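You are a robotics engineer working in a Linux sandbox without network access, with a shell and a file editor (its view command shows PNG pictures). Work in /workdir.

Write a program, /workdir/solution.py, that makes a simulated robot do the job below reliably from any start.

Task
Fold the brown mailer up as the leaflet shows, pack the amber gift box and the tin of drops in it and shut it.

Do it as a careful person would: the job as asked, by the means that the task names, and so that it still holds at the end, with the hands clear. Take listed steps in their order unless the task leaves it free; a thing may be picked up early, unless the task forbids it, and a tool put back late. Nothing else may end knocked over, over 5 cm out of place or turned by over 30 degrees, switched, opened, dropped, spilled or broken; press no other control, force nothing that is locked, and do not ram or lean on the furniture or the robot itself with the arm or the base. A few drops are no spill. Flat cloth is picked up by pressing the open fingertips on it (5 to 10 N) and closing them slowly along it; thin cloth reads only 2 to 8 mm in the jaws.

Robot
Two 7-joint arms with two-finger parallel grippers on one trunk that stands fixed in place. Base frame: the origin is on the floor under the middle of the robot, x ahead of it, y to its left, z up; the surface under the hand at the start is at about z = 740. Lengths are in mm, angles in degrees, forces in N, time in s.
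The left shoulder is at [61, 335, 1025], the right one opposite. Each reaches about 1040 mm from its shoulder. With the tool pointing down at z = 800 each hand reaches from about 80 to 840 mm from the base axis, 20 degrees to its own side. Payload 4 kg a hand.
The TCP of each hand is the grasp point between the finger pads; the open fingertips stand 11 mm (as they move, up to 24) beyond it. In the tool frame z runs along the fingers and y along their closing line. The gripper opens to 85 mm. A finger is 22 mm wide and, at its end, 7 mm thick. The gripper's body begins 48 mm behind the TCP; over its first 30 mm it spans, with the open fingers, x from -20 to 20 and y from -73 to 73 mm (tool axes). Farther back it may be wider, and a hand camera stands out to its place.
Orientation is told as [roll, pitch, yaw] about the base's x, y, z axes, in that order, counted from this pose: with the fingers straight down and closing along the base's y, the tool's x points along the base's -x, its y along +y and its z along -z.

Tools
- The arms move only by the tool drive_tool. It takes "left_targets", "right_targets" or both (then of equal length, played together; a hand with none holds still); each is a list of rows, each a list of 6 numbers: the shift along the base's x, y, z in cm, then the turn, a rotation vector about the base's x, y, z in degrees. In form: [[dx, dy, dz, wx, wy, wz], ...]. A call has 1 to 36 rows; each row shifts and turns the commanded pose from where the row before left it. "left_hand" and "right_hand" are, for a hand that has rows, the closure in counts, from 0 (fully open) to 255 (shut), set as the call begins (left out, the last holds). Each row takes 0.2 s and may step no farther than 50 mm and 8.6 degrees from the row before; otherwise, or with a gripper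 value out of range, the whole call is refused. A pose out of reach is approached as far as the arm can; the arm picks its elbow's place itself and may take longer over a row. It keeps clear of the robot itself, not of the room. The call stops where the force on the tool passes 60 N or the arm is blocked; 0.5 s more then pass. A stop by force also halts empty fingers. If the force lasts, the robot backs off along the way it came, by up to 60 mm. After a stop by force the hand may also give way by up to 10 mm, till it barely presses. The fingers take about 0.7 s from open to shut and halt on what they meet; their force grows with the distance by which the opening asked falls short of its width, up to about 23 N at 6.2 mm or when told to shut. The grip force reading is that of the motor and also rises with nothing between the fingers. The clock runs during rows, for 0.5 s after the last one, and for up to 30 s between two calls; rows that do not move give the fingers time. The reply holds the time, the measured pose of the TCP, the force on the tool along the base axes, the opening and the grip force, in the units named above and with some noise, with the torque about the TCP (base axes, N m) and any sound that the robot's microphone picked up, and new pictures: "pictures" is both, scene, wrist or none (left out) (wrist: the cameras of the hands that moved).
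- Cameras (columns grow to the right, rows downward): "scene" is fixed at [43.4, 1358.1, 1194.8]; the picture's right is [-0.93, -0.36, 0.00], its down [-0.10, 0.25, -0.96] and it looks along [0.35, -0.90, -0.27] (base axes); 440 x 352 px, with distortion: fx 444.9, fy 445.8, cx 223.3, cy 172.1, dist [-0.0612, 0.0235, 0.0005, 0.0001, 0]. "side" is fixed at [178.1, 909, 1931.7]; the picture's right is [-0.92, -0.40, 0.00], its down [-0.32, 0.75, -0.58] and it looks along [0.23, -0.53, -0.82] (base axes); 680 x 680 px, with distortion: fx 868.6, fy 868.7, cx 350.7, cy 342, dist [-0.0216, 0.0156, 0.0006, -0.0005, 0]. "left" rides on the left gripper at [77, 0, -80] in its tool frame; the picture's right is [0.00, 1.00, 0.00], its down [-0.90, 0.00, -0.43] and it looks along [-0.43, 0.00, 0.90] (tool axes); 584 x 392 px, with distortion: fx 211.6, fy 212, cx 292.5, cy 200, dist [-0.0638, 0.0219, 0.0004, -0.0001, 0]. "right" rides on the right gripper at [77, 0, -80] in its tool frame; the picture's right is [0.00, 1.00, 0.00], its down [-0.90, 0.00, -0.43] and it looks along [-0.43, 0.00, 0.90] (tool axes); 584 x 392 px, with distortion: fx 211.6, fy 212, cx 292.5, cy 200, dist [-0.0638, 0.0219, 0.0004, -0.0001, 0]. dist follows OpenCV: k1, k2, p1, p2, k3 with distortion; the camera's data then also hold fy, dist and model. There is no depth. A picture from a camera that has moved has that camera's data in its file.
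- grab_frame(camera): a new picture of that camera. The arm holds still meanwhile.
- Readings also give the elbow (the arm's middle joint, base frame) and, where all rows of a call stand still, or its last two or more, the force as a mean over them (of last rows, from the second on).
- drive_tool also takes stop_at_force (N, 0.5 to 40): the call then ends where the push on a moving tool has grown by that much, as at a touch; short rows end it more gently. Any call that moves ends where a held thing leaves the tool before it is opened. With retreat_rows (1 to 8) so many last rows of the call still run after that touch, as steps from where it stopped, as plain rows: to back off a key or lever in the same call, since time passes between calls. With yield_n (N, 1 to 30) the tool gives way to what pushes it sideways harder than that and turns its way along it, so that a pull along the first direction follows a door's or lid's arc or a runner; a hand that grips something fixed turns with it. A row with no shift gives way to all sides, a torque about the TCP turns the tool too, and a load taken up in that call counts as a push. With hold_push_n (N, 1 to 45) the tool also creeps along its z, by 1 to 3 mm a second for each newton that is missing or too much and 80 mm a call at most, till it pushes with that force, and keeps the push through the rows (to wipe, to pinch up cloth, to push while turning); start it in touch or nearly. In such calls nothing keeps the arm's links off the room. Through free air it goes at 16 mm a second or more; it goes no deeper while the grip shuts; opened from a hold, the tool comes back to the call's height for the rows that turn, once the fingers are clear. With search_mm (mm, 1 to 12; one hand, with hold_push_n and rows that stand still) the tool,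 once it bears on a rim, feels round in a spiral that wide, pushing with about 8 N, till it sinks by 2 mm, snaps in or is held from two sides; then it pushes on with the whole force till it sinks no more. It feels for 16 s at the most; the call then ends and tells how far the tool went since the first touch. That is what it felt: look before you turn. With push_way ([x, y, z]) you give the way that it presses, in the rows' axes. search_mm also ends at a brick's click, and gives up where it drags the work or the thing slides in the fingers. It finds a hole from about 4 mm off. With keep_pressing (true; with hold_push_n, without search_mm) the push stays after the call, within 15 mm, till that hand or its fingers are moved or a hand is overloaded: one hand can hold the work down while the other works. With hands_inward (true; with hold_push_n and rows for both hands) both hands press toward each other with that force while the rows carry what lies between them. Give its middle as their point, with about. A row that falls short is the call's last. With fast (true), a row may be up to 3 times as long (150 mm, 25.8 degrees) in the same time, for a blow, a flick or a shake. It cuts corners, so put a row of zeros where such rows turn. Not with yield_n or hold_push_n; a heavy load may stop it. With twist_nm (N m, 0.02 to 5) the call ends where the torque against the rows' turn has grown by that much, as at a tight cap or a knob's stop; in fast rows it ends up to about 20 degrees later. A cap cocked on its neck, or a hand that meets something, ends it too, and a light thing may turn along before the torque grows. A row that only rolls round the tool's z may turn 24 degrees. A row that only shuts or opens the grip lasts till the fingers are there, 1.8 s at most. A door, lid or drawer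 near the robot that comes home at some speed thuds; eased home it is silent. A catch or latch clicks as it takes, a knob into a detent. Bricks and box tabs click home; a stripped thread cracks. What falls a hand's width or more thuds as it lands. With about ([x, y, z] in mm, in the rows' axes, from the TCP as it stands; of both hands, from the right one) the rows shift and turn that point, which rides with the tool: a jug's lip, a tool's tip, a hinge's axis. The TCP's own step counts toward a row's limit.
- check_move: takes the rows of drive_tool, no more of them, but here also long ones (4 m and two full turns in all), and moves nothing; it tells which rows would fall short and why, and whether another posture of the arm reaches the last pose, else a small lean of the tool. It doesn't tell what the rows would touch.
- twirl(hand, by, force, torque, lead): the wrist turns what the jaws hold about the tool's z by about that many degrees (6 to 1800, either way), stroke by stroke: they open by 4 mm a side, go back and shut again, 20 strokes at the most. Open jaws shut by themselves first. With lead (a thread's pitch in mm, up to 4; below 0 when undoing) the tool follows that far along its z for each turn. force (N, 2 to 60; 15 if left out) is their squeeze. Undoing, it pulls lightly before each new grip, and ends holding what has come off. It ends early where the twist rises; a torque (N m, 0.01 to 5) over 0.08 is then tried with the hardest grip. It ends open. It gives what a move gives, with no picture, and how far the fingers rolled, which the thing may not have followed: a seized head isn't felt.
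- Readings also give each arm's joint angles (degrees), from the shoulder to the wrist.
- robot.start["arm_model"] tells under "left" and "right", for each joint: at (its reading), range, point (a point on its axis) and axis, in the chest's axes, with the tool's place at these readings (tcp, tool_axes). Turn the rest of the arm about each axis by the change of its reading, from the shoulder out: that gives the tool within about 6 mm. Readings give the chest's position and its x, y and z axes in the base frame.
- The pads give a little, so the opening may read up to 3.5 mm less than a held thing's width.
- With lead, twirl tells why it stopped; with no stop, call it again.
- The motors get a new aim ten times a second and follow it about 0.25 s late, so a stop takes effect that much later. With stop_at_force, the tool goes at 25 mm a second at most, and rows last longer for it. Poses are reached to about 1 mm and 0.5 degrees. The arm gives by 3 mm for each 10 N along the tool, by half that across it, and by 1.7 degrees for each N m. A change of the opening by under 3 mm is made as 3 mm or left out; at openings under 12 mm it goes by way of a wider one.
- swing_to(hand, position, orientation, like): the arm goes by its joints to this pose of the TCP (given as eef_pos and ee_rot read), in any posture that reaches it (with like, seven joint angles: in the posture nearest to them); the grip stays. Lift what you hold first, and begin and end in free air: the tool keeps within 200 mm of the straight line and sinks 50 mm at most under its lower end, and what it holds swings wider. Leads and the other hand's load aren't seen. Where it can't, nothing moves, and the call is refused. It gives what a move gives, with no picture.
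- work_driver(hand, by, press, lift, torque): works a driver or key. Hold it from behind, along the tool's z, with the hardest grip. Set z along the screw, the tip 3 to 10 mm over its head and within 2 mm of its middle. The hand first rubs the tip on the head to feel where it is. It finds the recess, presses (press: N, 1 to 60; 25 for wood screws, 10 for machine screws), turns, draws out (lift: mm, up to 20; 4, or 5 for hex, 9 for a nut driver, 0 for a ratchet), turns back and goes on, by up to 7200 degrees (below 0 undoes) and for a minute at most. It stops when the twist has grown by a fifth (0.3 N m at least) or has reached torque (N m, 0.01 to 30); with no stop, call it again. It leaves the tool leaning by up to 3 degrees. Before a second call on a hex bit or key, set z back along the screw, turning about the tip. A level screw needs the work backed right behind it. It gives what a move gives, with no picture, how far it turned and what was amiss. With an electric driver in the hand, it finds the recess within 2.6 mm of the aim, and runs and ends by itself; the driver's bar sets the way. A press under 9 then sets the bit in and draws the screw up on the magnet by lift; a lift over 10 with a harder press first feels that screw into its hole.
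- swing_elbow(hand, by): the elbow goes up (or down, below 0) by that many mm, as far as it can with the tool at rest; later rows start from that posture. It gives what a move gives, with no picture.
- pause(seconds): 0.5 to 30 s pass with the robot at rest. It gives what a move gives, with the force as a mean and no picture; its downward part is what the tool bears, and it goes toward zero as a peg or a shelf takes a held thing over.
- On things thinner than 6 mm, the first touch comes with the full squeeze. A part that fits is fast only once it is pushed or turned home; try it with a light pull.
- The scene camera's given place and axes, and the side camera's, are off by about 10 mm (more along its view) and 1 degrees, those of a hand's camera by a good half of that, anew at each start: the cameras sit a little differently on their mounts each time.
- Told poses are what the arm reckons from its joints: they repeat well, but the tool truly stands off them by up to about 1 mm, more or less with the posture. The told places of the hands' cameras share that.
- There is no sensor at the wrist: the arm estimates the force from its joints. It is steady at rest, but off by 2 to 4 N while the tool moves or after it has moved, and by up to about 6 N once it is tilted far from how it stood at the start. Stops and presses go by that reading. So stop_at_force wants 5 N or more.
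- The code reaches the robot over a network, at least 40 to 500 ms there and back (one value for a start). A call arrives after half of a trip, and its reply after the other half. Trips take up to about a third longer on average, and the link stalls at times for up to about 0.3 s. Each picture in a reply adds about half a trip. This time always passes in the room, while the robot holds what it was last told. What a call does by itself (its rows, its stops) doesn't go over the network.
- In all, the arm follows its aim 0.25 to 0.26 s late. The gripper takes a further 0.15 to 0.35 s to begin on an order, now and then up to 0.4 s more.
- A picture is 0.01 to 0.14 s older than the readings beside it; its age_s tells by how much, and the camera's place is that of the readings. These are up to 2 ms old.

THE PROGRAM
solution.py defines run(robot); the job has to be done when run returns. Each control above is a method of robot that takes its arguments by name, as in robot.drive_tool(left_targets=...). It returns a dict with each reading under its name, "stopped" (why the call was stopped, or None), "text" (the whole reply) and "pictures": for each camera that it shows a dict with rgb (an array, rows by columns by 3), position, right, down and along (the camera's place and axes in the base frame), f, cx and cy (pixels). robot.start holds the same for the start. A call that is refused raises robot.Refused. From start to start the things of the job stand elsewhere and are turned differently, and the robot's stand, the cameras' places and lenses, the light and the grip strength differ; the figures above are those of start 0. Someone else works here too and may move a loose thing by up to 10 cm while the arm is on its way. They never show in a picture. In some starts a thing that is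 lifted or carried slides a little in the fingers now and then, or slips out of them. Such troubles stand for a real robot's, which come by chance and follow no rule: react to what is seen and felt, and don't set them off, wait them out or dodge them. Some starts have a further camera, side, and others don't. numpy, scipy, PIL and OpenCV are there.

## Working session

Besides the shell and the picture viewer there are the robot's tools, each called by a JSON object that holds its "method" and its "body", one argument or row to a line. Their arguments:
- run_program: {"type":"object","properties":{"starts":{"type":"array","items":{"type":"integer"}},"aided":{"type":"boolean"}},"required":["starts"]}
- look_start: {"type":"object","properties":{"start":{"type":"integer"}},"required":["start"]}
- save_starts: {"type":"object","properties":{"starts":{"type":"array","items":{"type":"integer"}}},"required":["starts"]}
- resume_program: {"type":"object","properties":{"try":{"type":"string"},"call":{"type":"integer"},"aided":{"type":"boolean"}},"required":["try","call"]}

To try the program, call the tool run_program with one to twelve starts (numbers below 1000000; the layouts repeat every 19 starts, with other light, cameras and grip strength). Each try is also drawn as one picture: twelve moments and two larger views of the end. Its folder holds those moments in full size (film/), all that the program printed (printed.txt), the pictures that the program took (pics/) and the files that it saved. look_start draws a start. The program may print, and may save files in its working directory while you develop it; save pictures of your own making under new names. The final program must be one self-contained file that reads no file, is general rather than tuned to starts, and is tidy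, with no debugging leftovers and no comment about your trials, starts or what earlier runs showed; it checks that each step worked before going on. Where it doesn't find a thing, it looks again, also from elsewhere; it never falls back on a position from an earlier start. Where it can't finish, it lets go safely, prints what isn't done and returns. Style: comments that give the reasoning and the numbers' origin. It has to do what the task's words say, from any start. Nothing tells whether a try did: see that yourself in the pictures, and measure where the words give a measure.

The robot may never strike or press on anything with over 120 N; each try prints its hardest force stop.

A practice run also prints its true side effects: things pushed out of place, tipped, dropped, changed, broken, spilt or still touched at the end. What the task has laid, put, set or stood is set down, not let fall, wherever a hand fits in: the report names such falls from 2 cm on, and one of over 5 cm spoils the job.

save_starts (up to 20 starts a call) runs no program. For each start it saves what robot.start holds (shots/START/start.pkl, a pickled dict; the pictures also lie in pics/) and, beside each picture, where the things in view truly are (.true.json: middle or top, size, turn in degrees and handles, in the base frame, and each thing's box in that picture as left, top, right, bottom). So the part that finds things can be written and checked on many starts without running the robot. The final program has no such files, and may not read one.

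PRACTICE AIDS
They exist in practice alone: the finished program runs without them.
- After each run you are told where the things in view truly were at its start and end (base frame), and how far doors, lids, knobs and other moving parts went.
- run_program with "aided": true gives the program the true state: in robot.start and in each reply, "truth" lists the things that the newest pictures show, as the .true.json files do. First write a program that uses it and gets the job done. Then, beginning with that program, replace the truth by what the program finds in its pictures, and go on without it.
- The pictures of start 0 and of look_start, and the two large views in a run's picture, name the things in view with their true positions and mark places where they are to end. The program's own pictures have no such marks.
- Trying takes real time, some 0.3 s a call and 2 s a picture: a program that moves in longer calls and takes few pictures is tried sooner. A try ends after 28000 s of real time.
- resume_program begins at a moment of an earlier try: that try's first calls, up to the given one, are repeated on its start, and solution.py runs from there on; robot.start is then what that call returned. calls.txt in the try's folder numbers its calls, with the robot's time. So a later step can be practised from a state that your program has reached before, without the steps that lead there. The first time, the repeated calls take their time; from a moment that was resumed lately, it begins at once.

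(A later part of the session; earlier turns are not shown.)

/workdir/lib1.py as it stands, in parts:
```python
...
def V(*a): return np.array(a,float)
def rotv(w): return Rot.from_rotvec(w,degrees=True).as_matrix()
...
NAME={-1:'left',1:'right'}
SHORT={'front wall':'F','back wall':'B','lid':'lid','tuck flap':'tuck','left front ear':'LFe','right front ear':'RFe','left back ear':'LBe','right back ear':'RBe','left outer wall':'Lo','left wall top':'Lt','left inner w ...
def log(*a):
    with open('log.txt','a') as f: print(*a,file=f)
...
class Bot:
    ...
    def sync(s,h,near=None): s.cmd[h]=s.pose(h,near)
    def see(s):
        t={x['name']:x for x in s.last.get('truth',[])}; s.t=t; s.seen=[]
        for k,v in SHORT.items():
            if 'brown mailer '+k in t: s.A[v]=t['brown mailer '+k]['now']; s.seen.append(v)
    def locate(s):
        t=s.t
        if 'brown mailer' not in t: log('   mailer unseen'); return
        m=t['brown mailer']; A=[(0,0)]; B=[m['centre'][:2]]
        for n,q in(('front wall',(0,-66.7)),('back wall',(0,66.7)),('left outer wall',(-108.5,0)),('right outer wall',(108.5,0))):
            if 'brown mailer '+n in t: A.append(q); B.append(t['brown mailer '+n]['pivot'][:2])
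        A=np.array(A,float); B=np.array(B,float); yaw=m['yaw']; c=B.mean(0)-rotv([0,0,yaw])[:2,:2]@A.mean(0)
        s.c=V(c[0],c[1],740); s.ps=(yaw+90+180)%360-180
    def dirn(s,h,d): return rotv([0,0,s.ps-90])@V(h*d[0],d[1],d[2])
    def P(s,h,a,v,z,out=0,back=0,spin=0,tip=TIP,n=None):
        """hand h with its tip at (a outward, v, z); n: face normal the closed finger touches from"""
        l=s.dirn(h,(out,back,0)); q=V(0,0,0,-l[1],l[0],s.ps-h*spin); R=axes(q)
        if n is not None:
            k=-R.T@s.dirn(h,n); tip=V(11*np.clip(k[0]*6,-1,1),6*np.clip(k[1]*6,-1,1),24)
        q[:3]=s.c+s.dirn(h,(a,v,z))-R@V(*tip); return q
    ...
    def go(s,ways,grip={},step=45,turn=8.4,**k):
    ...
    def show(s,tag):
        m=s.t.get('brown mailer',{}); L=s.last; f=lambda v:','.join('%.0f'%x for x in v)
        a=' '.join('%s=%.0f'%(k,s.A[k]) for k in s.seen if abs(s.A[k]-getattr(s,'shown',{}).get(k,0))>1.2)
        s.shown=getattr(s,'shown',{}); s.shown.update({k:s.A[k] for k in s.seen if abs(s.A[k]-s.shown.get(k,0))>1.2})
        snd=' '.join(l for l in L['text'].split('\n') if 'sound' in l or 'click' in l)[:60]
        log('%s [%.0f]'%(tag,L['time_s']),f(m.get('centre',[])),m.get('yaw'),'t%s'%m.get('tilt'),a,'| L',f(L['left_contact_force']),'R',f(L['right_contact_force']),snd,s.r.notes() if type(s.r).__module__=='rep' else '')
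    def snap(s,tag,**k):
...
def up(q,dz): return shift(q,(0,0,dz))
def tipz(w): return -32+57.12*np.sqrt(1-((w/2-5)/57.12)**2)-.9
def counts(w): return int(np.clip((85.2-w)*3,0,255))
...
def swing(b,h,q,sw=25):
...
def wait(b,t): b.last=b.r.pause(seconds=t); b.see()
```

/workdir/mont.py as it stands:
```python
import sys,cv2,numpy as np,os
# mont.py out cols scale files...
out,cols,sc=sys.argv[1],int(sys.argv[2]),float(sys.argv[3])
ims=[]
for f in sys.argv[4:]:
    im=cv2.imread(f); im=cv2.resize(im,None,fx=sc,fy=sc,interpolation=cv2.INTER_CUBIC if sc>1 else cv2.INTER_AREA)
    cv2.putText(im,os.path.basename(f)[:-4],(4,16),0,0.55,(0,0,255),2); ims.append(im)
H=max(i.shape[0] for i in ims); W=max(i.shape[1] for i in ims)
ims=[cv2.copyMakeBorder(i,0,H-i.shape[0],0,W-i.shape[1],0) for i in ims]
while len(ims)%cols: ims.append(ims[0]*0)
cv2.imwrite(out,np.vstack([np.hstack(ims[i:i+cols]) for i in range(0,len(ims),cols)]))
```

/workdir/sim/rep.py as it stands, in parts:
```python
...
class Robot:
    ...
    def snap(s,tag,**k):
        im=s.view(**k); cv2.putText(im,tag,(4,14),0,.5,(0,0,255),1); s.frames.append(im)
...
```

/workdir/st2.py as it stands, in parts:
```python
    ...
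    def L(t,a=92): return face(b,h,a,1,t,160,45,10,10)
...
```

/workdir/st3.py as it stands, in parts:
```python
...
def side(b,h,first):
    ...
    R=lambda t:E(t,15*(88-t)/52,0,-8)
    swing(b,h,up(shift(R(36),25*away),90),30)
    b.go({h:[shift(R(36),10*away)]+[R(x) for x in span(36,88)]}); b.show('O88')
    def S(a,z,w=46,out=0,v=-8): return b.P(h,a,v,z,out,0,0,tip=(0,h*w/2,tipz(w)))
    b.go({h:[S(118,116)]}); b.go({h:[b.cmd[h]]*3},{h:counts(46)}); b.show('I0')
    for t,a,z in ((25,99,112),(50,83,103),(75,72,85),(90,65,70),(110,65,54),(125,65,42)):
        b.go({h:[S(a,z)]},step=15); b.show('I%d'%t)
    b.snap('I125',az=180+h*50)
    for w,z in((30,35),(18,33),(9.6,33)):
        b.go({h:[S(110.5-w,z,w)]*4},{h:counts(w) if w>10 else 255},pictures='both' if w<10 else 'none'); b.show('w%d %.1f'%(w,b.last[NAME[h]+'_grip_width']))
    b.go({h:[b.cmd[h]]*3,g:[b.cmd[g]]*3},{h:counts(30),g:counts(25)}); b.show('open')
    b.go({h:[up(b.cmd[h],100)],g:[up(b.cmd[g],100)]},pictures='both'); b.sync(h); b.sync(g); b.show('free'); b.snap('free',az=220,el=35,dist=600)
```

View /tmp/m.png

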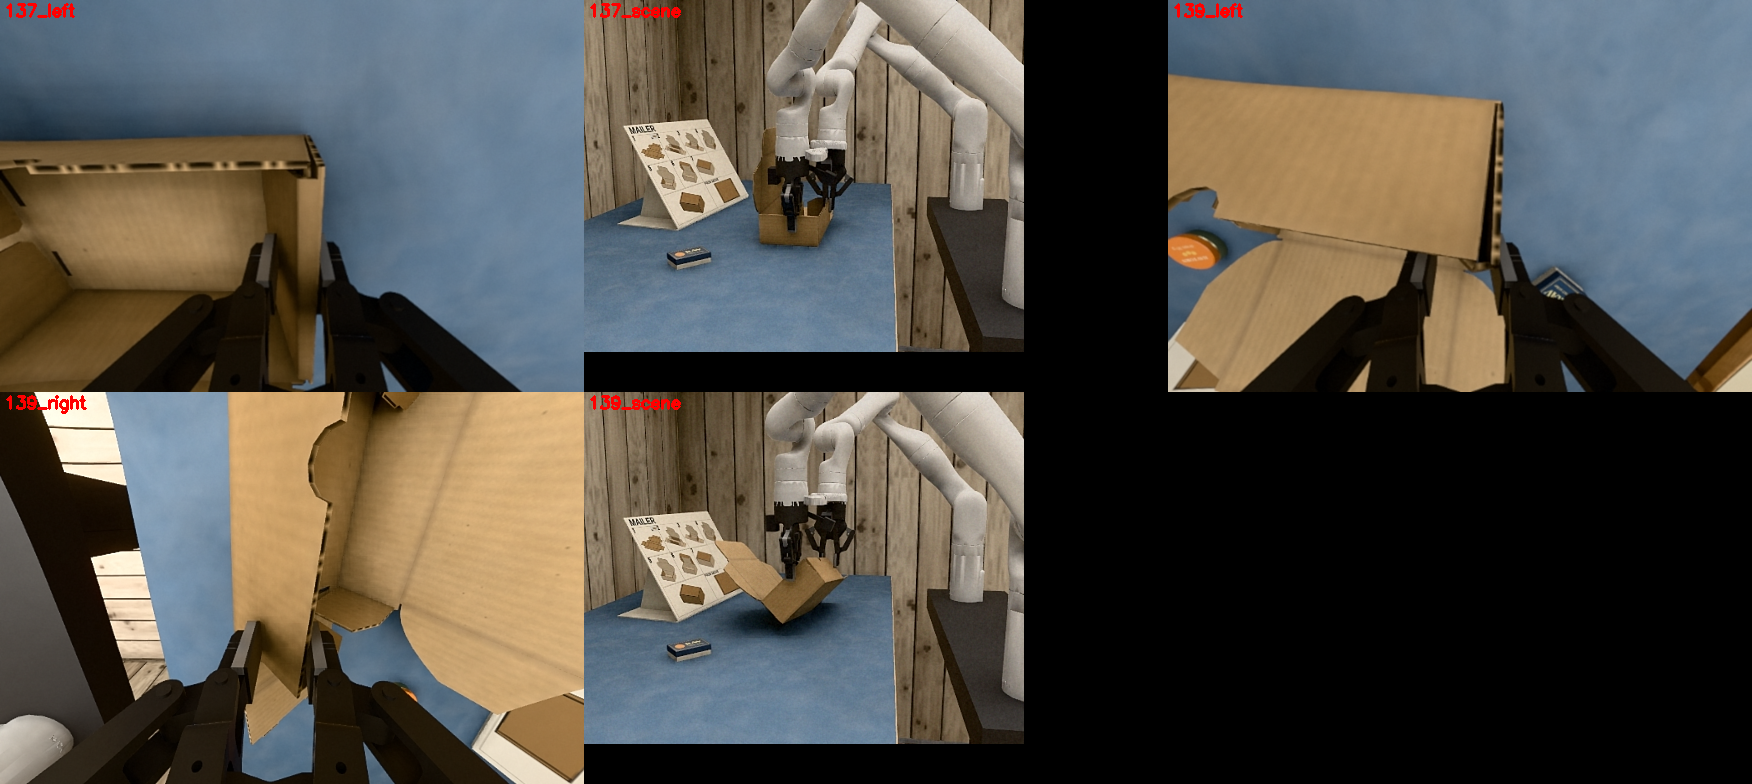

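```bash
cd /workdir; ./mk st3.py st4.py <<'E'
def run(robot):
    import traceback
    b=Bot(robot); b.A={k:0 for k in SHORT.values()}; b.see(); b.locate(); h=-1; b.sync(h,0); b.sync(1,-90)
    try:
        b.show('start'); log(b.last['text'][:1500]); log([x for x in b.last['truth'] if 'left inner' in x['name'] or 'left wall top' in x['name']])
        def S(a,z,w=46,out=0,v=-8): return b.P(h,a,v,z,out,0,0,tip=(0,h*w/2,tipz(w)))
        W=lambda t:b.show(t+' w=%.1f gf=%.1f'%(b.last['left_grip_width'],b.last['left_grip_force']))
        b.go({h:[S(110.5-34,35,34)]*3},{h:counts(34)}); W('w34')
        for z in(28,21,15,10):
            b.go({h:[S(110.5-34,z,34)]}); W('z%d'%z)
        b.go({h:[S(110.5-34,10,34)]},pictures='wrist')
        for w in(26,20,9.6):
            b.go({h:[S(110.5-max(w,16),10,max(w,16))]*5},{h:counts(w) if w>10 else 255},pictures='wrist'); W('sq%d'%w)
        wait(b,3); W('held'); log(b.last['text'][:300])
        b.go({h:[b.cmd[h]]*4},{h:counts(36)},pictures='wrist'); W('open')
    except Exception: log(traceback.format_exc()[-600:])
E
```

```text
(no output)
```

{"method": "resume_program", "body": {
  "try": "024_start24",
  "call": 135,
  "aided": true
}}

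```text
start 24: the program ran to its end; ended at 324 s after 11 calls; force stops 1, the hardest at 64 N; side effects: gift mailer front is still touched; gift mailer left back ear is still touched; gift mailer left inner is still touched; picture: runs/025_start24/film.png
truly, at the start (base frame, mm): brown mailer middle [431.0, -50.0, 741.0], turned -89.0 degrees; amber gift box middle [655.0, 203.0, 751.0], turned -127.0 degrees; brown mailer inside top [435.0, -50.0, 743.0], turned -89.0 degrees; tin of drops middle [607.0, -254.0, 750.0], turned -81.0 degrees; brown mailer right wall top middle [434.0, -229.0, 741.0], turned to 0.0 degrees (shut 90.0, open 0.0); brown mailer right inner wall middle [435.0, -266.0, 741.0], turned to 0.0 degrees (shut 90.0, open 0.0); brown mailer right back ear middle [533.0, -183.0, 741.0], turned to 0.0 degrees (shut 90.0, open 0.0); brown mailer right outer wall middle [434.0, -192.0, 741.0], turned to 0.0 degrees (shut 90.0, open 0.0); brown mailer right lid wing middle [634.0, -168.0, 741.0], turned to 0.0 degrees (shut 90.0, open 0.0); brown mailer right front ear middle [334.0, -186.0, 741.0], turned to -0.0 degrees (shut 90.0, open 0.0); brown mailer back wall middle [531.0, -48.0, 741.0], turned to -0.0 degrees (shut 90.0, open 0.0); brown mailer lid middle [630.0, -46.0, 741.0], turned to -0.0 degrees (shut 90.0, open 0.0); brown mailer front wall middle [331.0, -52.0, 741.0], turned to 0.0 degrees (shut 90.0, open 0.0); brown mailer tuck flap middle [726.0, -44.0, 741.0], turned to -0.0 degrees (shut 90.0, open 0.0); brown mailer left back ear middle [527.0, 87.0, 741.0], turned to 0.0 degrees (shut 90.0, open 0.0); brown mailer left outer wall middle [428.0, 93.0, 741.0], turned to 0.0 degrees (shut 90.0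, open 0.0)
truly, at the end (base frame, mm): brown mailer middle [479.0, -54.0, 755.0], turned 22.0 degrees; amber gift box middle [692.0, 254.0, 751.0], turned -132.0 degrees; brown mailer inside top [478.0, -50.0, 756.0], turned 22.0 degrees; tin of drops middle [645.0, -448.0, 750.0], turned -101.0 degrees; brown mailer front wall middle [504.0, -114.0, 800.0], turned to 81.1 degrees (shut 90.0, open 0.0); brown mailer left back ear middle [373.0, 9.0, 747.0], turned to 172.0 degrees (shut 90.0, open 0.0); brown mailer back wall middle [442.0, 39.0, 743.0], turned to 9.4 degrees (shut 90.0, open 0.0); brown mailer left inner wall middle [374.0, -84.0, 824.0], turned to 41.6 degrees (shut 90.0, open 0.0); brown mailer left outer wall middle [360.0, -97.0, 783.0], turned to 57.7 degrees (shut 90.0, open 0.0); brown mailer right front ear middle [591.0, -46.0, 799.0], turned to 87.4 degrees (shut 90.0, open 0.0); brown mailer left front ear middle [394.0, -127.0, 798.0], turned to 86.9 degrees (shut 90.0, open 0.0); brown mailer left wall top middle [343.0, -98.0, 813.0], turned to 66.7 degrees (shut 90.0, open 0.0); brown mailer lid middle [405.0, 130.0, 748.0], turned to 4.8 degrees (shut 90.0, open 0.0); brown mailer right back ear middle [542.0, 78.0, 774.0], turned to 85.0 degrees (shut 90.0, open 0.0); brown mailer right outer wall middle [611.0, 0.0, 756.0], turned to 0.7 degrees (shut 90.0, open 0.0); brown mailer left lid wing middle [291.0, 84.0, 748.0], turned to 1.3 degrees (shut 90.0, open 0.0)
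truly, parts that move: brown mailer right wall top turns from 90 (shut) to 0 (open) degrees: 0 at the start, -0.1 to 1.3 on the way, 0.8 at the end; brown mailer right inner wall turns from 90 (shut) to 0 (open) degrees: 0 at the start, 0 to 1.1 on the way, 0.9 at the end; brown mailer right back ear turns from 90 (shut) to 0 (open) degrees: 0 at the start, 0 to 86.8 on the way, 85 at the end; brown mailer right outer wall turns from 90 (shut) to 0 (open) degrees: 0 at the start, -0.4 to 3.5 on the way, 0.7 at the end; brown mailer right lid wing turns from 90 (shut) to 0 (open) degrees: 0 at the start, -0.6 to 0 on the way, -0.6 at the end; brown mailer right front ear turns from 90 (shut) to 0 (open) degrees: -0 at the start, -0 to 88.3 on the way, 87.4 at the end; brown mailer back wall turns from 90 (shut) to 0 (open) degrees: -0 at the start, -0 to 87.8 on the way, 9.4 at the end; brown mailer lid turns from 90 (shut) to 0 (open) degrees: -0 at the start, -0 to 5.7 on the way, 4.8 at the end
```

```bash
cd /workdir; ./lg | cut -c1-420 | head -60; cat runs/025_start24/calls.txt | tail -14
```

```text
== /workdir/runs/025_start24
start [306] 521,-41,757 -14.0 t14 F=76 B=42 lid=4 LFe=88 RFe=87 LBe=135 RBe=86 Lo=49 Lt=57 Li=35 | L 1,-2,2 R 2,-1,-1  
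time_s: 306.0
left_eef_pos: [444.2, 76.6, 795.8]
left_ee_rot: [-0.7, 5.9, 90.0]
left_contact_force: [0.6, -1.8, 1.5]
left_mean force: [1.02, -1.88, 1.54]
left_ft_torque: [0.3, 0.54, 0.04]
left_grip_width: 0.0
left_grip_force: 20.2
left_joint angles: [2.8, 46.2, -42.7, 105.5, 40.6, 40.2, 23.4]
left_elbow: [361.1, 322.9, 1319.0]
right_eef_pos: [507.0, -104.3, 797.5]
right_ee_rot: [0.2, 0.1, -1.1]
right_contact_force: [1.8, -1.2, -1.1]
right_mean force: [1.04, -0.99, -0.94]
right_ft_torque: [0.19, -0.12, -0.58]
right_grip_width: 8.1
right_grip_force: 25.3
right_joint angles: [6.6, 47.8, -33.4, 93.1, 32.4, 49.1, 125.9]
right_elbow: [368.1, -301.0, 1310.1]
right joints allow a turn about the tool's z of: [360.0, -70.0]
chest position: [0.2, -0.1, 1024.8]
chest axes: [[1.0, 0.0, 0.0], [0.0, 1.0, 0.0], [0.0, 0.0, 1.0]]
stops so far: 1, the hardest at 64 N
[{'name': 'brown mailer left inner wall', 'centre': [405.0, 7.0, 834.0], 'handles': [[425.0, 6.0, 849.0]], 'moves': 'turns', 'axis': [0.23, 0.94, -0.23], 'pivot': [378.0, 9.0, 813.0], 'now': 35.2, 'shut_open': [90.0, 0.0]}, {'name': 'brown mailer left wall top', 'centre': [377.0, 8.0, 810.0], 'moves': 'turns', 'axis': [0.23, 0.94, -0.23], 'pivot': [376.0, 7.0, 807.0], 'now': 57.1, 'shut_open': [90.0, 0.0]}]
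w34 w=35.6 gf=3.7 [308] 491,-54,766 14.0 t4 F=85 B=30 LFe=92 LBe=172 Lo=57 Lt=71 Li=44 | L -1,24,1 R 1,-26,-0  
z28 w=35.6 gf=4.2 [309] 490,-55,763 15.0 t4  | L 0,22,8 R 2,-28,0  
z21 w=35.6 gf=4.2 [310] 490,-56,760 15.0 t5  | L -4,24,11 R 4,-27,-4  
z15 w=35.9 gf=4.5 [311] 490,-57,758 15.0 t5 LFe=94 | L -4,25,16 R 4,-27,-9  
z10 w=35.6 gf=4.7 [312] 490,-58,756 15.0 t7 B=27 LFe=95 Lo=59 | L -3,24,18 R 5,-27,-11  
sq26 w=27.6 gf=4.9 [314] 490,-57,757 16.0 t7 B=20 | L -2,24,16 R 3,-28,-7  
sq20 w=22.1 gf=5.5 [316] 490,-57,758 16.0 t8 B=16 LFe=96 | L -3,25,14 R 3,-27,-7  
sq9 w=0.8 gf=18.0 [318] 491,-57,759 17.0 t8 F=83 B=6 LFe=92 Lo=64 Li=41 Lw=2 | L -1,27,18 R 6,-27,-4  
held w=0.0 gf=15.7 [322] 487,-58,754 20.0 t10 F=81 B=10 LFe=87 Lo=58 Lt=67 | L -11,17,10 R 15,-19,-2  
time_s: 321.6
left_eef_pos: [415.8, -16.2, 775.4]
left_ee_rot: [-1.0, 0.5, 74.7]
left_contact_force: [-10.8, 17.0, 9.5]
left_mean force: [-10.9, 18.05, 10.69]
left_ft_torque: [-0.64, 0.14, -0.57]
left_grip_width: 0.0
left_grip_force: 15.7
left_joint angles: [19.2, 52.4, -42.1, 95.8, 45.1, 48.9, 24.5
open w=37.7 gf=2.4 [324] 479,-54,755 22.0 t10  | L -3,11,2 R 3,-12,-0  
133 303.0 s drive_tool
134 304.5 s drive_tool
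135 306.0 s drive_tool
136 307.9 s drive_tool
137 308.9 s drive_tool
138 309.8 s drive_tool
139 310.6 s drive_tool
140 311.6 s drive_tool
141 312.4 s drive_tool
142 314.2 s drive_tool
143 316.1 s drive_tool
144 317.9 s drive_tool
145 321.6 s pause
146 323.8 s drive_tool
```

```bash
cd /workdir; awk '$2>236 && $2<255' runs/024_start24/calls.txt | tr '\n' ';'
```

```text
97 236.8 s drive_tool;98 238.7 s drive_tool;99 239.8 s drive_tool;100 240.9 s drive_tool;101 242.0 s drive_tool;102 243.1 s drive_tool;103 244.2 s drive_tool;104 245.1 s drive_tool;105 246.6 s drive_tool;106 248.1 s drive_tool;107 249.6 s drive_tool;108 251.9 s drive_tool;109 253.4 s drive_tool;
```

{"method": "resume_program", "body": {
  "try": "024_start24",
  "call": 105,
  "aided": true
}}

```text
start 24: the program ran to its end; ended at 265 s after 11 calls; force stops 0; side effects: gift mailer front is still touched; picture: runs/026_start24/film.png
truly, at the start (base frame, mm): brown mailer middle [431.0, -50.0, 741.0], turned -89.0 degrees; amber gift box middle [655.0, 203.0, 751.0], turned -127.0 degrees; brown mailer inside top [435.0, -50.0, 743.0], turned -89.0 degrees; tin of drops middle [607.0, -254.0, 750.0], turned -81.0 degrees; brown mailer right wall top middle [434.0, -229.0, 741.0], turned to 0.0 degrees (shut 90.0, open 0.0); brown mailer right inner wall middle [435.0, -266.0, 741.0], turned to 0.0 degrees (shut 90.0, open 0.0); brown mailer right back ear middle [533.0, -183.0, 741.0], turned to 0.0 degrees (shut 90.0, open 0.0); brown mailer right outer wall middle [434.0, -192.0, 741.0], turned to 0.0 degrees (shut 90.0, open 0.0); brown mailer right lid wing middle [634.0, -168.0, 741.0], turned to 0.0 degrees (shut 90.0, open 0.0); brown mailer right front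 ear middle [334.0, -186.0, 741.0], turned to -0.0 degrees (shut 90.0, open 0.0); brown mailer back wall middle [531.0, -48.0, 741.0], turned to -0.0 degrees (shut 90.0, open 0.0); brown mailer lid middle [630.0, -46.0, 741.0], turned to -0.0 degrees (shut 90.0, open 0.0); brown mailer front wall middle [331.0, -52.0, 741.0], turned to 0.0 degrees (shut 90.0, open 0.0); brown mailer tuck flap middle [726.0, -44.0, 741.0], turned to -0.0 degrees (shut 90.0, open 0.0); brown mailer left back ear middle [527.0, 87.0, 741.0], turned to 0.0 degrees (shut 90.0, open 0.0); brown mailer left outer wall middle [428.0, 93.0, 741.0], turned to 0.0 degrees (shut 90.0, open 0.0)
truly, at the end (base frame, mm): brown mailer middle [517.0, 3.0, 742.0], turned -90.0 degrees; amber gift box middle [692.0, 254.0, 751.0], turned -132.0 degrees; brown mailer inside top [521.0, 3.0, 743.0], turned -90.0 degrees; tin of drops middle [607.0, -254.0, 750.0], turned -81.0 degrees; brown mailer left outer wall middle [516.0, 112.0, 776.0], turned to 89.7 degrees (shut 90.0, open 0.0); brown mailer left inner wall middle [516.0, 105.0, 777.0], turned to 101.4 degrees (shut 90.0, open 0.0); brown mailer left front ear middle [479.0, 108.0, 775.0], turned to 89.6 degrees (shut 90.0, open 0.0); brown mailer left wall top middle [516.0, 108.0, 810.0], turned to 77.9 degrees (shut 90.0, open 0.0); brown mailer left back ear middle [554.0, 108.0, 776.0], turned to 89.6 degrees (shut 90.0, open 0.0); brown mailer right front ear middle [479.0, -103.0, 775.0], turned to 88.1 degrees (shut 90.0, open 0.0); brown mailer front wall middle [449.0, 3.0, 775.0], turned to 88.4 degrees (shut 90.0, open 0.0); brown mailer right outer wall middle [517.0, -139.0, 742.0], turned to 0.2 degrees (shut 90.0, open 0.0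); brown mailer right back ear middle [555.0, -103.0, 776.0], turned to 86.7 degrees (shut 90.0, open 0.0); brown mailer left lid wing middle [582.0, 126.0, 875.0], turned to 0.2 degrees (shut 90.0, open 0.0); brown mailer back wall middle [585.0, 3.0, 776.0], turned to 87.5 degrees (shut 90.0, open 0.0); brown mailer right wall top middle [517.0, -177.0, 742.0], turned to -0.1 degrees (shut 90.0, open 0.0)
truly, parts that move: brown mailer right wall top turns from 90 (shut) to 0 (open) degrees: 0 at the start, -0.1 to 0 on the way, -0.1 at the end; brown mailer right inner wall turns from 90 (shut) to 0 (open) degrees: 0 at the start, 0 to 0 on the way, 0 at the end; brown mailer right back ear turns from 90 (shut) to 0 (open) degrees: 0 at the start, 0 to 86.8 on the way, 86.7 at the end; brown mailer right outer wall turns from 90 (shut) to 0 (open) degrees: 0 at the start, 0 to 0.2 on the way, 0.2 at the end; brown mailer right lid wing turns from 90 (shut) to 0 (open) degrees: 0 at the start, -0.6 to 0 on the way, -0.6 at the end; brown mailer right front ear turns from 90 (shut) to 0 (open) degrees: -0 at the start, -0 to 88.3 on the way, 88.1 at the end; brown mailer back wall turns from 90 (shut) to 0 (open) degrees: -0 at the start, -0 to 87.8 on the way, 87.5 at the end; brown mailer lid turns from 90 (shut) to 0 (open) degrees: -0 at the start, -0 to 5.6 on the way, 5.6 at the end
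```

```bash
cd /workdir; ./lg | cut -c1-220 | grep -v '^\(left\|right\|chest\|time\|\[\)' | head -40
```

```text
== /workdir/runs/026_start24
start [247] 516,2,741 -90.0 t0 F=88 B=88 LFe=90 RFe=88 LBe=90 RBe=87 Lo=90 Lt=100 Li=46 | L 1,-6,3 R -1,-3,12  
w34 w=34.3 gf=0.9 [248] 516,2,741 -90.0 t0  | L 2,-2,1 R -1,-3,12  
z28 w=34.3 gf=1.2 [249] 516,2,741 -90.0 t0 Li=51 | L 1,-2,1 R -1,-3,12  
z21 w=34.3 gf=0.2 [250] 516,2,741 -90.0 t0 Li=54 | L 0,-3,3 R -1,-3,12  
z15 w=34.3 gf=0.7 [251] 516,2,741 -90.0 t0 Li=58 | L 1,-3,2 R -1,-3,12  
z10 w=34.3 gf=1.2 [252] 516,2,741 -90.0 t0  | L 1,-1,4 R -1,-3,12  
sq26 w=28.3 gf=6.5 [254] 516,3,742 -90.0 t0 Lt=93 Li=69 | L 2,-5,1 R -0,-2,12  
sq20 w=22.1 gf=4.1 [257] 516,3,741 -90.0 t0 Lo=89 Lt=81 Li=88 | L -1,-2,1 R -0,-1,11  
sq9 w=9.1 gf=19.5 [258] 517,3,741 -90.0 t0 Lt=71 Li=109 | L 0,-2,3 R -0,-1,12  
held w=9.1 gf=19.6 [262] 517,3,741 -90.0 t0  | L 0,-2,4 R -0,-1,11  
open w=36.4 gf=0.0 [265] 517,3,742 -90.0 t0 Lt=78 Li=101 | L 1,-3,-0 R -1,-1,12  
```

```bash
cd /workdir; ls runs/026_start24/pics/ runs/026_start24/film | tr '\n' ' '; cat runs/026_start24/printed.txt | head; f=$(ls runs/026_start24/pics/*left.png); python3 mont.py /tmp/m.png 3 1.0 $f; grep -h -i -o '.\{0,60\}\(sound\|heard\|click\|microphone\).\{0,60\}' runs/*/log.txt runs/*/printed.txt | sort | uniq -c | head
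```

```text
runs/026_start24/film: 00_186s.png 01_197s.png 02_197s.png 03_207s.png 04_220s.png 05_220s.png 06_233s.png 07_233s.png 08_247s.png 09_262s.png 10_262s.png 11_265s.png  runs/026_start24/pics/: 143_left.json 143_left.png 144_left.json 144_left.png 145_left.json 145_left.png 146_left.json 146_left.png 149_left.json 149_left.png 
```

View /tmp/m.png

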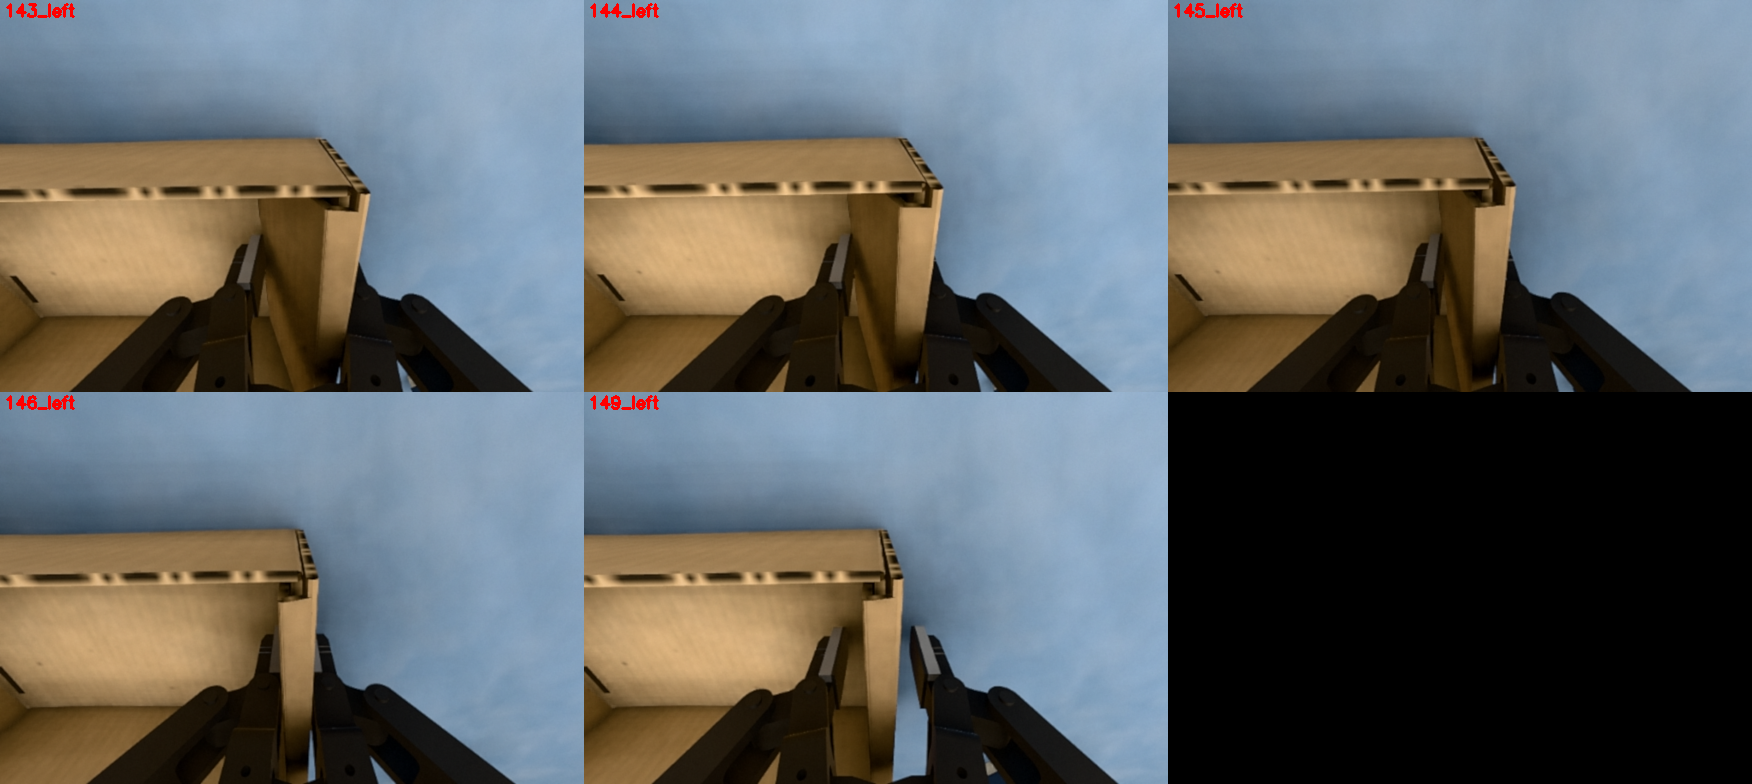

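```bash
cd /workdir; python3 - <<'E'
s=open('lib1.py').read()
s=s.replace("""snd=' '.join(l for l in L['text'].split('\\n') if 'sound' in l or 'click' in l)[:60]""","""snd=' '.join(s.heard)[:200]; s.heard=[]""")
s=s.replace("""        t={x['name']:x for x in s.last.get('truth',[])}; s.t=t; s.seen=[]
""","""        t={x['name']:x for x in s.last.get('truth',[])}; s.t=t; s.seen=[]
        s.heard=getattr(s,'heard',[])+[l for l in s.last['text'].split('\\n') if l.strip() and not l.startswith(('left_','right_','chest','time_s','stops so','left joints','right joints')) and 'reach' not in l and 'picture' not in l]+[k for k in s.last if not k.startswith(('left','right','chest','time_s','stop','text','pictures','truth','arm_model'))]
""")
open('lib1.py','w').write(s)
E
./mk st3.py st4.py <<'E'
def run(robot):
    import traceback
    b=Bot(robot); b.A={k:0 for k in SHORT.values()}; b.see(); b.locate(); h=-1; b.sync(h,0); b.sync(1,-90)
    try:
        def S(a,z,w=46,out=0,v=-8): return b.P(h,a,v,z,out,0,0,tip=(0,h*w/2,tipz(w)))
        W=lambda t:b.show(t+' w=%.1f gf=%.1f'%(b.last['left_grip_width'],b.last['left_grip_force']))
        b.go({h:[S(110.5-34,35,34)]*3},{h:counts(34)}); W('w34')
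        b.go({h:[S(110.5-34,10,34)]},step=10); W('z10')
        for w in(22,9.6):
            b.go({h:[S(110.5-max(w,12),10,max(w,12))]*5},{h:counts(w) if w>10 else 255}); W('sq%d'%w)
        b.go({h:[b.cmd[h]]*4},{h:counts(36)}); W('open')
        b.go({h:[up(b.cmd[h],100)]}); W('up')
        b.go({h:[b.P(h,110,0,130,-10,0,90)]},{h:0},pictures='wrist'); W('look')
        b.go({h:[b.P(h,103,0,90,0,0,90)]*3},{h:255})
        for z in(73,71,69,67,65,62):
            b.go({h:[b.P(h,103,0,z,0,0,90)]*2}); W('top%d'%z)
        b.go({h:[b.P(h,110,0,130,-10,0,90)]}); W('up')
        b.go({h:[b.cmd[h]]*4},{h:0},pictures='wrist'); W('look')
    except Exception: log(traceback.format_exc()[-600:])
E
```

```text
(no output)
```

{"method": "resume_program", "body": {
  "try": "024_start24",
  "call": 105,
  "aided": true
}}

```text
start 24: the program ran to its end; ended at 272 s after 16 calls; force stops 0; side effects: gift mailer front is still touched; gift mailer lid is still touched; picture: runs/027_start24/film.png
truly, at the start (base frame, mm): brown mailer middle [431.0, -50.0, 741.0], turned -89.0 degrees; amber gift box middle [655.0, 203.0, 751.0], turned -127.0 degrees; brown mailer inside top [435.0, -50.0, 743.0], turned -89.0 degrees; tin of drops middle [607.0, -254.0, 750.0], turned -81.0 degrees; brown mailer right wall top middle [434.0, -229.0, 741.0], turned to 0.0 degrees (shut 90.0, open 0.0); brown mailer right inner wall middle [435.0, -266.0, 741.0], turned to 0.0 degrees (shut 90.0, open 0.0); brown mailer right back ear middle [533.0, -183.0, 741.0], turned to 0.0 degrees (shut 90.0, open 0.0); brown mailer right outer wall middle [434.0, -192.0, 741.0], turned to 0.0 degrees (shut 90.0, open 0.0); brown mailer right lid wing middle [634.0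, -168.0, 741.0], turned to 0.0 degrees (shut 90.0, open 0.0); brown mailer right front ear middle [334.0, -186.0, 741.0], turned to -0.0 degrees (shut 90.0, open 0.0); brown mailer back wall middle [531.0, -48.0, 741.0], turned to -0.0 degrees (shut 90.0, open 0.0); brown mailer lid middle [630.0, -46.0, 741.0], turned to -0.0 degrees (shut 90.0, open 0.0); brown mailer front wall middle [331.0, -52.0, 741.0], turned to 0.0 degrees (shut 90.0, open 0.0); brown mailer tuck flap middle [726.0, -44.0, 741.0], turned to -0.0 degrees (shut 90.0, open 0.0); brown mailer left back ear middle [527.0, 87.0, 741.0], turned to 0.0 degrees (shut 90.0, open 0.0); brown mailer left outer wall middle [428.0, 93.0, 741.0], turned to 0.0 degrees (shut 90.0, open 0.0)
truly, at the end (base frame, mm): brown mailer middle [517.0, 3.0, 741.0], turned -90.0 degrees; amber gift box middle [692.0, 254.0, 751.0], turned -132.0 degrees; brown mailer inside top [521.0, 3.0, 743.0], turned -90.0 degrees; tin of drops middle [607.0, -254.0, 750.0], turned -81.0 degrees; brown mailer right front ear middle [479.0, -103.0, 775.0], turned to 88.1 degrees (shut 90.0, open 0.0); brown mailer left lid wing middle [591.0, 125.0, 875.0], turned to 0.2 degrees (shut 90.0, open 0.0); brown mailer front wall middle [450.0, 3.0, 775.0], turned to 88.5 degrees (shut 90.0, open 0.0); brown mailer left wall top middle [518.0, 108.0, 810.0], turned to 87.2 degrees (shut 90.0, open 0.0); brown mailer right outer wall middle [517.0, -139.0, 742.0], turned to 0.2 degrees (shut 90.0, open 0.0); brown mailer right back ear middle [555.0, -104.0, 776.0], turned to 86.7 degrees (shut 90.0, open 0.0); brown mailer left inner wall middle [518.0, 104.0, 776.0], turned to 92.2 degrees (shut 90.0, open 0.0); brown mailer left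 outer wall middle [518.0, 112.0, 776.0], turned to 89.6 degrees (shut 90.0, open 0.0); brown mailer left back ear middle [556.0, 108.0, 776.0], turned to 89.6 degrees (shut 90.0, open 0.0); brown mailer left front ear middle [480.0, 108.0, 775.0], turned to 89.6 degrees (shut 90.0, open 0.0); brown mailer lid middle [590.0, 3.0, 874.0], turned to -0.0 degrees (shut 90.0, open 0.0); brown mailer right wall top middle [516.0, -177.0, 742.0], turned to -0.1 degrees (shut 90.0, open 0.0)
truly, parts that move: brown mailer right wall top turns from 90 (shut) to 0 (open) degrees: 0 at the start, -0.1 to 0 on the way, -0.1 at the end; brown mailer right inner wall turns from 90 (shut) to 0 (open) degrees: 0 at the start, 0 to 0 on the way, 0 at the end; brown mailer right back ear turns from 90 (shut) to 0 (open) degrees: 0 at the start, 0 to 86.7 on the way, 86.7 at the end; brown mailer right outer wall turns from 90 (shut) to 0 (open) degrees: 0 at the start, 0 to 0.2 on the way, 0.2 at the end; brown mailer right lid wing turns from 90 (shut) to 0 (open) degrees: 0 at the start, -0.6 to 0 on the way, -0.6 at the end; brown mailer right front ear turns from 90 (shut) to 0 (open) degrees: -0 at the start, -0 to 88.1 on the way, 88.1 at the end; brown mailer back wall turns from 90 (shut) to 0 (open) degrees: -0 at the start, -0 to 88 on the way, 88 at the end; brown mailer lid turns from 90 (shut) to 0 (open) degrees: -0 at the start, -0.1 to 5.6 on the way, -0 at the end
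```

```bash
cd /workdir; ./lg | cut -c1-260 | head -40; f=$(ls runs/027_start24/pics/*left.png); python3 mont.py /tmp/m.png 2 1.5 $f
```

```text
== /workdir/runs/027_start24
w34 w=34.3 gf=0.9 [248] 516,2,741 -90.0 t0 F=88 B=88 lid=6 LFe=90 RFe=88 RBe=87 Lo=90 Lt=99 Li=46 | L 2,-2,3 R -1,-3,12  
z10 w=34.3 gf=0.9 [249] 516,2,741 -90.0 t0 Li=60 | L 2,-3,3 R -1,-2,12  
sq22 w=25.2 gf=7.7 [251] 516,4,742 -90.0 t0 Lt=86 Li=79 | L 2,-5,0 R -0,-1,11  
sq9 w=9.1 gf=21.6 [253] 517,4,742 -90.0 t0 Lt=71 Li=109 | L 1,-0,3 R -1,-1,11  
open w=36.4 gf=0.1 [255] 517,4,742 -90.0 t0 Lt=80 Li=99 | L 1,-1,-0 R -1,-0,11  
up w=36.4 gf=0.0 [257] 517,4,742 -90.0 t0  | L 0,-3,1 R -1,-1,12 heard: click, click heard 
look w=85.3 gf=0.0 [260] 517,4,742 -90.0 t0 lid=-0 LBe=90 | L 2,-3,-0 R -0,-1,11  
top73 w=0.0 gf=18.4 [262] 517,3,742 -90.0 t0 lid=4 | L 2,0,1 R -0,-1,11  
top71 w=0.0 gf=15.6 [264] 517,3,741 -90.0 t0  | L 2,-0,3 R -0,-1,11  
top69 w=0.0 gf=14.9 [265] 517,3,741 -90.0 t0  | L 1,0,6 R -0,-1,11  
top67 w=0.0 gf=15.0 [266] 517,3,741 -90.0 t0  | L -1,0,8 R -0,-1,11  
top65 w=0.0 gf=14.7 [267] 517,3,741 -90.0 t0 Lt=84 Li=95 | L -2,1,11 R -0,-1,11  
top62 w=0.0 gf=15.2 [268] 517,3,741 -90.0 t0 Lt=87 Li=92 | L -3,2,15 R 0,-1,11  
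up w=0.0 gf=18.4 [269] 517,3,742 -90.0 t0  | L 1,-4,-1 R -1,-1,12  
look w=85.3 gf=0.1 [272] 517,3,741 -90.0 t0 lid=-0 | L 0,-3,-0 R -0,-1,10  
```

View /tmp/m.png

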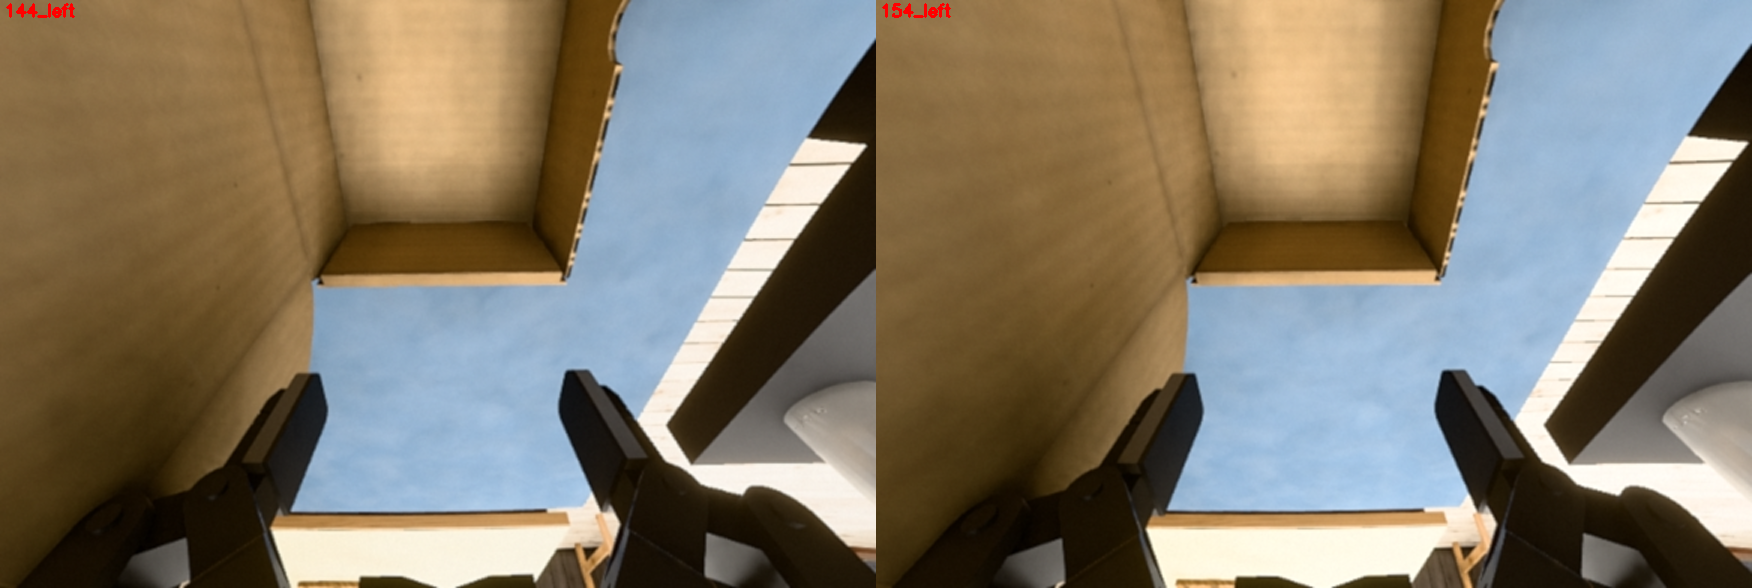

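```bash
cd /workdir; python3 - <<'E'
s=open('st3.py').read()
i=s.index("    for w,z in((30,35)")
s=s[:i]+'''    b.go({h:[S(76.5,35,34)]*3},{h:counts(34)}); b.go({h:[S(76.5,10,34)]},step=10); b.show('deep')
    b.go({h:[S(88.5,10,22)]*4},{h:counts(22)}); b.go({h:[S(98.5,10,12)]*5},{h:255}); w=b.last[NAME[h]+'_grip_width']; b.show('squeezed %.1f'%w); assert w<12
    b.go({h:[b.cmd[h]]*3},{h:counts(36)}); b.go({h:[b.P(h,105,-8,90)]}); b.show('open')
    b.go({h:[b.cmd[h]]*3},{h:255}); b.go({h:[b.P(h,105,-8,72),b.P(h,105,-8,58)]+[b.P(h,105,-8,58)]*2},step=7); b.show('top')
    b.go({h:[b.P(h,105,-8,90)],g:[up(b.cmd[g],6)]*3},{g:counts(25)})
    b.go({h:[up(b.cmd[h],60)],g:[up(b.cmd[g],100)]},pictures='both'); b.sync(h); b.sync(g); b.show('free'); b.snap('free',az=220,el=35,dist=600)
'''
open('st3.py','w').write(s)
open('st5.py','w').write('''def grasp(h,p,yaw,lean=12):
    """pose that holds a thing at p between pads, the hand leaning toward its camera"""
    l=rotv([0,0,yaw])@V(-lean,0,0); return V(*p,-l[1],l[0],yaw)
def pack(b,h,name,w,a,v,near):
    b.go({h:[V(*b.P(h,270,-60,200)[:3],*b.cmd[h][3:])]},{h:0},fast=True)
    swing(b,h,grasp(h,b.P(h,270,-60,200)[:3],-h*60),30)
    b.go({h:[grasp(h,V(*near,940),-h*60)]},pictures='wrist'); t=b.t[name]; log(t)
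    spin=(-h*t['yaw']+10)%180-10 if h<0 else 60
    p=V(*t['centre'][:2],740+7+tipz(w)); q=grasp(h,p,-h*spin)
    b.go({h:[up(q,90)]}); b.go({h:[up(q,30),q]},step=30); b.go({h:[q]*4},{h:counts(w-4)}); b.show('gripped %.1f %.1f'%(b.last[NAME[h]+'_grip_width'],b.last[NAME[h]+'_grip_force']))
    D=lambda a,v,z:grasp(h,b.c+b.dirn(h,(a,v,3+7+tipz(w)+z)),b.ps)
    b.go({h:[up(q,120),D(200,-90,120),D(a,-40,120),D(a,v,90),D(a,v,8)]}); b.go({h:[D(a,v,-1)]},step=5); b.show('placed')
    b.go({h:[b.cmd[h]]*3},{h:counts(w+9)}); b.go({h:[D(a,v,90),D(a,-40,130),D(230,-60,170)]},pictures='both'); b.show('packed')
''')
E
./mk st3.py st4.py st5.py <<'E'
def run(robot):
    import traceback
    b=Bot(robot); b.A={k:0 for k in SHORT.values()}; b.see(); b.locate()
    try:
        side(b,-1,1); side(b,1,0); b.locate()
        pack(b,-1,'amber gift box',50,35,12,(640,254)); pack(b,1,'tin of drops',54,36,20,(570,-254))
    except Exception: log(traceback.format_exc()[-600:])
E
```

```text
(no output)
```

{"method": "resume_program", "body": {
  "try": "023_start24",
  "call": 79,
  "aided": true
}}

```text
start 24: the program ran to its end; ended at 374 s after 89 calls; force stops 0; side effects: none; picture: runs/028_start24/film.png
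truly, at the start (base frame, mm): brown mailer middle [431.0, -50.0, 741.0], turned -89.0 degrees; amber gift box middle [655.0, 203.0, 751.0], turned -127.0 degrees; brown mailer inside top [435.0, -50.0, 743.0], turned -89.0 degrees; tin of drops middle [607.0, -254.0, 750.0], turned -81.0 degrees; brown mailer right wall top middle [434.0, -229.0, 741.0], turned to 0.0 degrees (shut 90.0, open 0.0); brown mailer right inner wall middle [435.0, -266.0, 741.0], turned to 0.0 degrees (shut 90.0, open 0.0); brown mailer right back ear middle [533.0, -183.0, 741.0], turned to 0.0 degrees (shut 90.0, open 0.0); brown mailer right outer wall middle [434.0, -192.0, 741.0], turned to 0.0 degrees (shut 90.0, open 0.0); brown mailer right lid wing middle [634.0, -168.0, 741.0], turned to 0.0 degrees (shut 90.0, open 0.0); brown mailer right front ear middle [334.0, -186.0, 741.0], turned to -0.0 degrees (shut 90.0, open 0.0); brown mailer back wall middle [531.0, -48.0, 741.0], turned to -0.0 degrees (shut 90.0, open 0.0); brown mailer lid middle [630.0, -46.0, 741.0], turned to -0.0 degrees (shut 90.0, open 0.0); brown mailer front wall middle [331.0, -52.0, 741.0], turned to 0.0 degrees (shut 90.0, open 0.0); brown mailer tuck flap middle [726.0, -44.0, 741.0], turned to -0.0 degrees (shut 90.0, open 0.0); brown mailer left back ear middle [527.0, 87.0, 741.0], turned to 0.0 degrees (shut 90.0, open 0.0); brown mailer left outer wall middle [428.0, 93.0, 741.0], turned to 0.0 degrees (shut 90.0, open 0.0)
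truly, at the end (base frame, mm): brown mailer middle [517.0, 2.0, 741.0], turned -90.0 degrees; amber gift box middle [530.0, 38.0, 754.0], turned -180.0 degrees; brown mailer inside top [521.0, 2.0, 743.0], turned -90.0 degrees; tin of drops middle [539.0, -34.0, 753.0], turned -21.0 degrees; brown mailer left lid wing middle [580.0, 125.0, 875.0], turned to 0.2 degrees (shut 90.0, open 0.0); brown mailer right lid wing middle [580.0, -120.0, 875.0], turned to 0.0 degrees (shut 90.0, open 0.0); brown mailer left wall top middle [517.0, 107.0, 809.0], turned to 91.1 degrees (shut 90.0, open 0.0); brown mailer right wall top middle [517.0, -103.0, 809.0], turned to 92.8 degrees (shut 90.0, open 0.0); brown mailer left front ear middle [480.0, 107.0, 775.0], turned to 89.6 degrees (shut 90.0, open 0.0); brown mailer right front ear middle [480.0, -103.0, 775.0], turned to 89.6 degrees (shut 90.0, open 0.0); brown mailer left outer wall middle [517.0, 111.0, 776.0], turned to 89.6 degrees (shut 90.0, open 0.0); brown mailer right outer wall middle [517.0, -106.0, 776.0], turned to 89.6 degrees (shut 90.0, open 0.0); brown mailer left inner wall middle [517.0, 104.0, 776.0], turned to 88.3 degrees (shut 90.0, open 0.0); brown mailer right inner wall middle [517.0, -99.0, 776.0], turned to 86.6 degrees (shut 90.0, open 0.0); brown mailer left back ear middle [554.0, 107.0, 775.0], turned to 89.6 degrees (shut 90.0, open 0.0); brown mailer right back ear middle [554.0, -103.0, 775.0], turned to 89.6 degrees (shut 90.0, open 0.0)
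truly, parts that move: brown mailer right wall top turns from 90 (shut) to 0 (open) degrees: 0 at the start, -0.1 to 99.8 on the way, 92.8 at the end; brown mailer right inner wall turns from 90 (shut) to 0 (open) degrees: 0 at the start, 0 to 108.8 on the way, 86.6 at the end; brown mailer right back ear turns from 90 (shut) to 0 (open) degrees: 0 at the start, 0 to 90 on the way, 89.6 at the end; brown mailer right outer wall turns from 90 (shut) to 0 (open) degrees: 0 at the start, 0 to 90.4 on the way, 89.6 at the end; brown mailer right lid wing turns from 90 (shut) to 0 (open) degrees: 0 at the start, -0.6 to 0 on the way, 0 at the end; brown mailer right front ear turns from 90 (shut) to 0 (open) degrees: -0 at the start, -0 to 90 on the way, 89.6 at the end; brown mailer back wall turns from 90 (shut) to 0 (open) degrees: -0 at the start, -0 to 89.3 on the way, 89.3 at the end; brown mailer lid turns from 90 (shut) to 0 (open) degrees: -0 at the start, -0 to 5.9 on the way, 4.7 at the end
```

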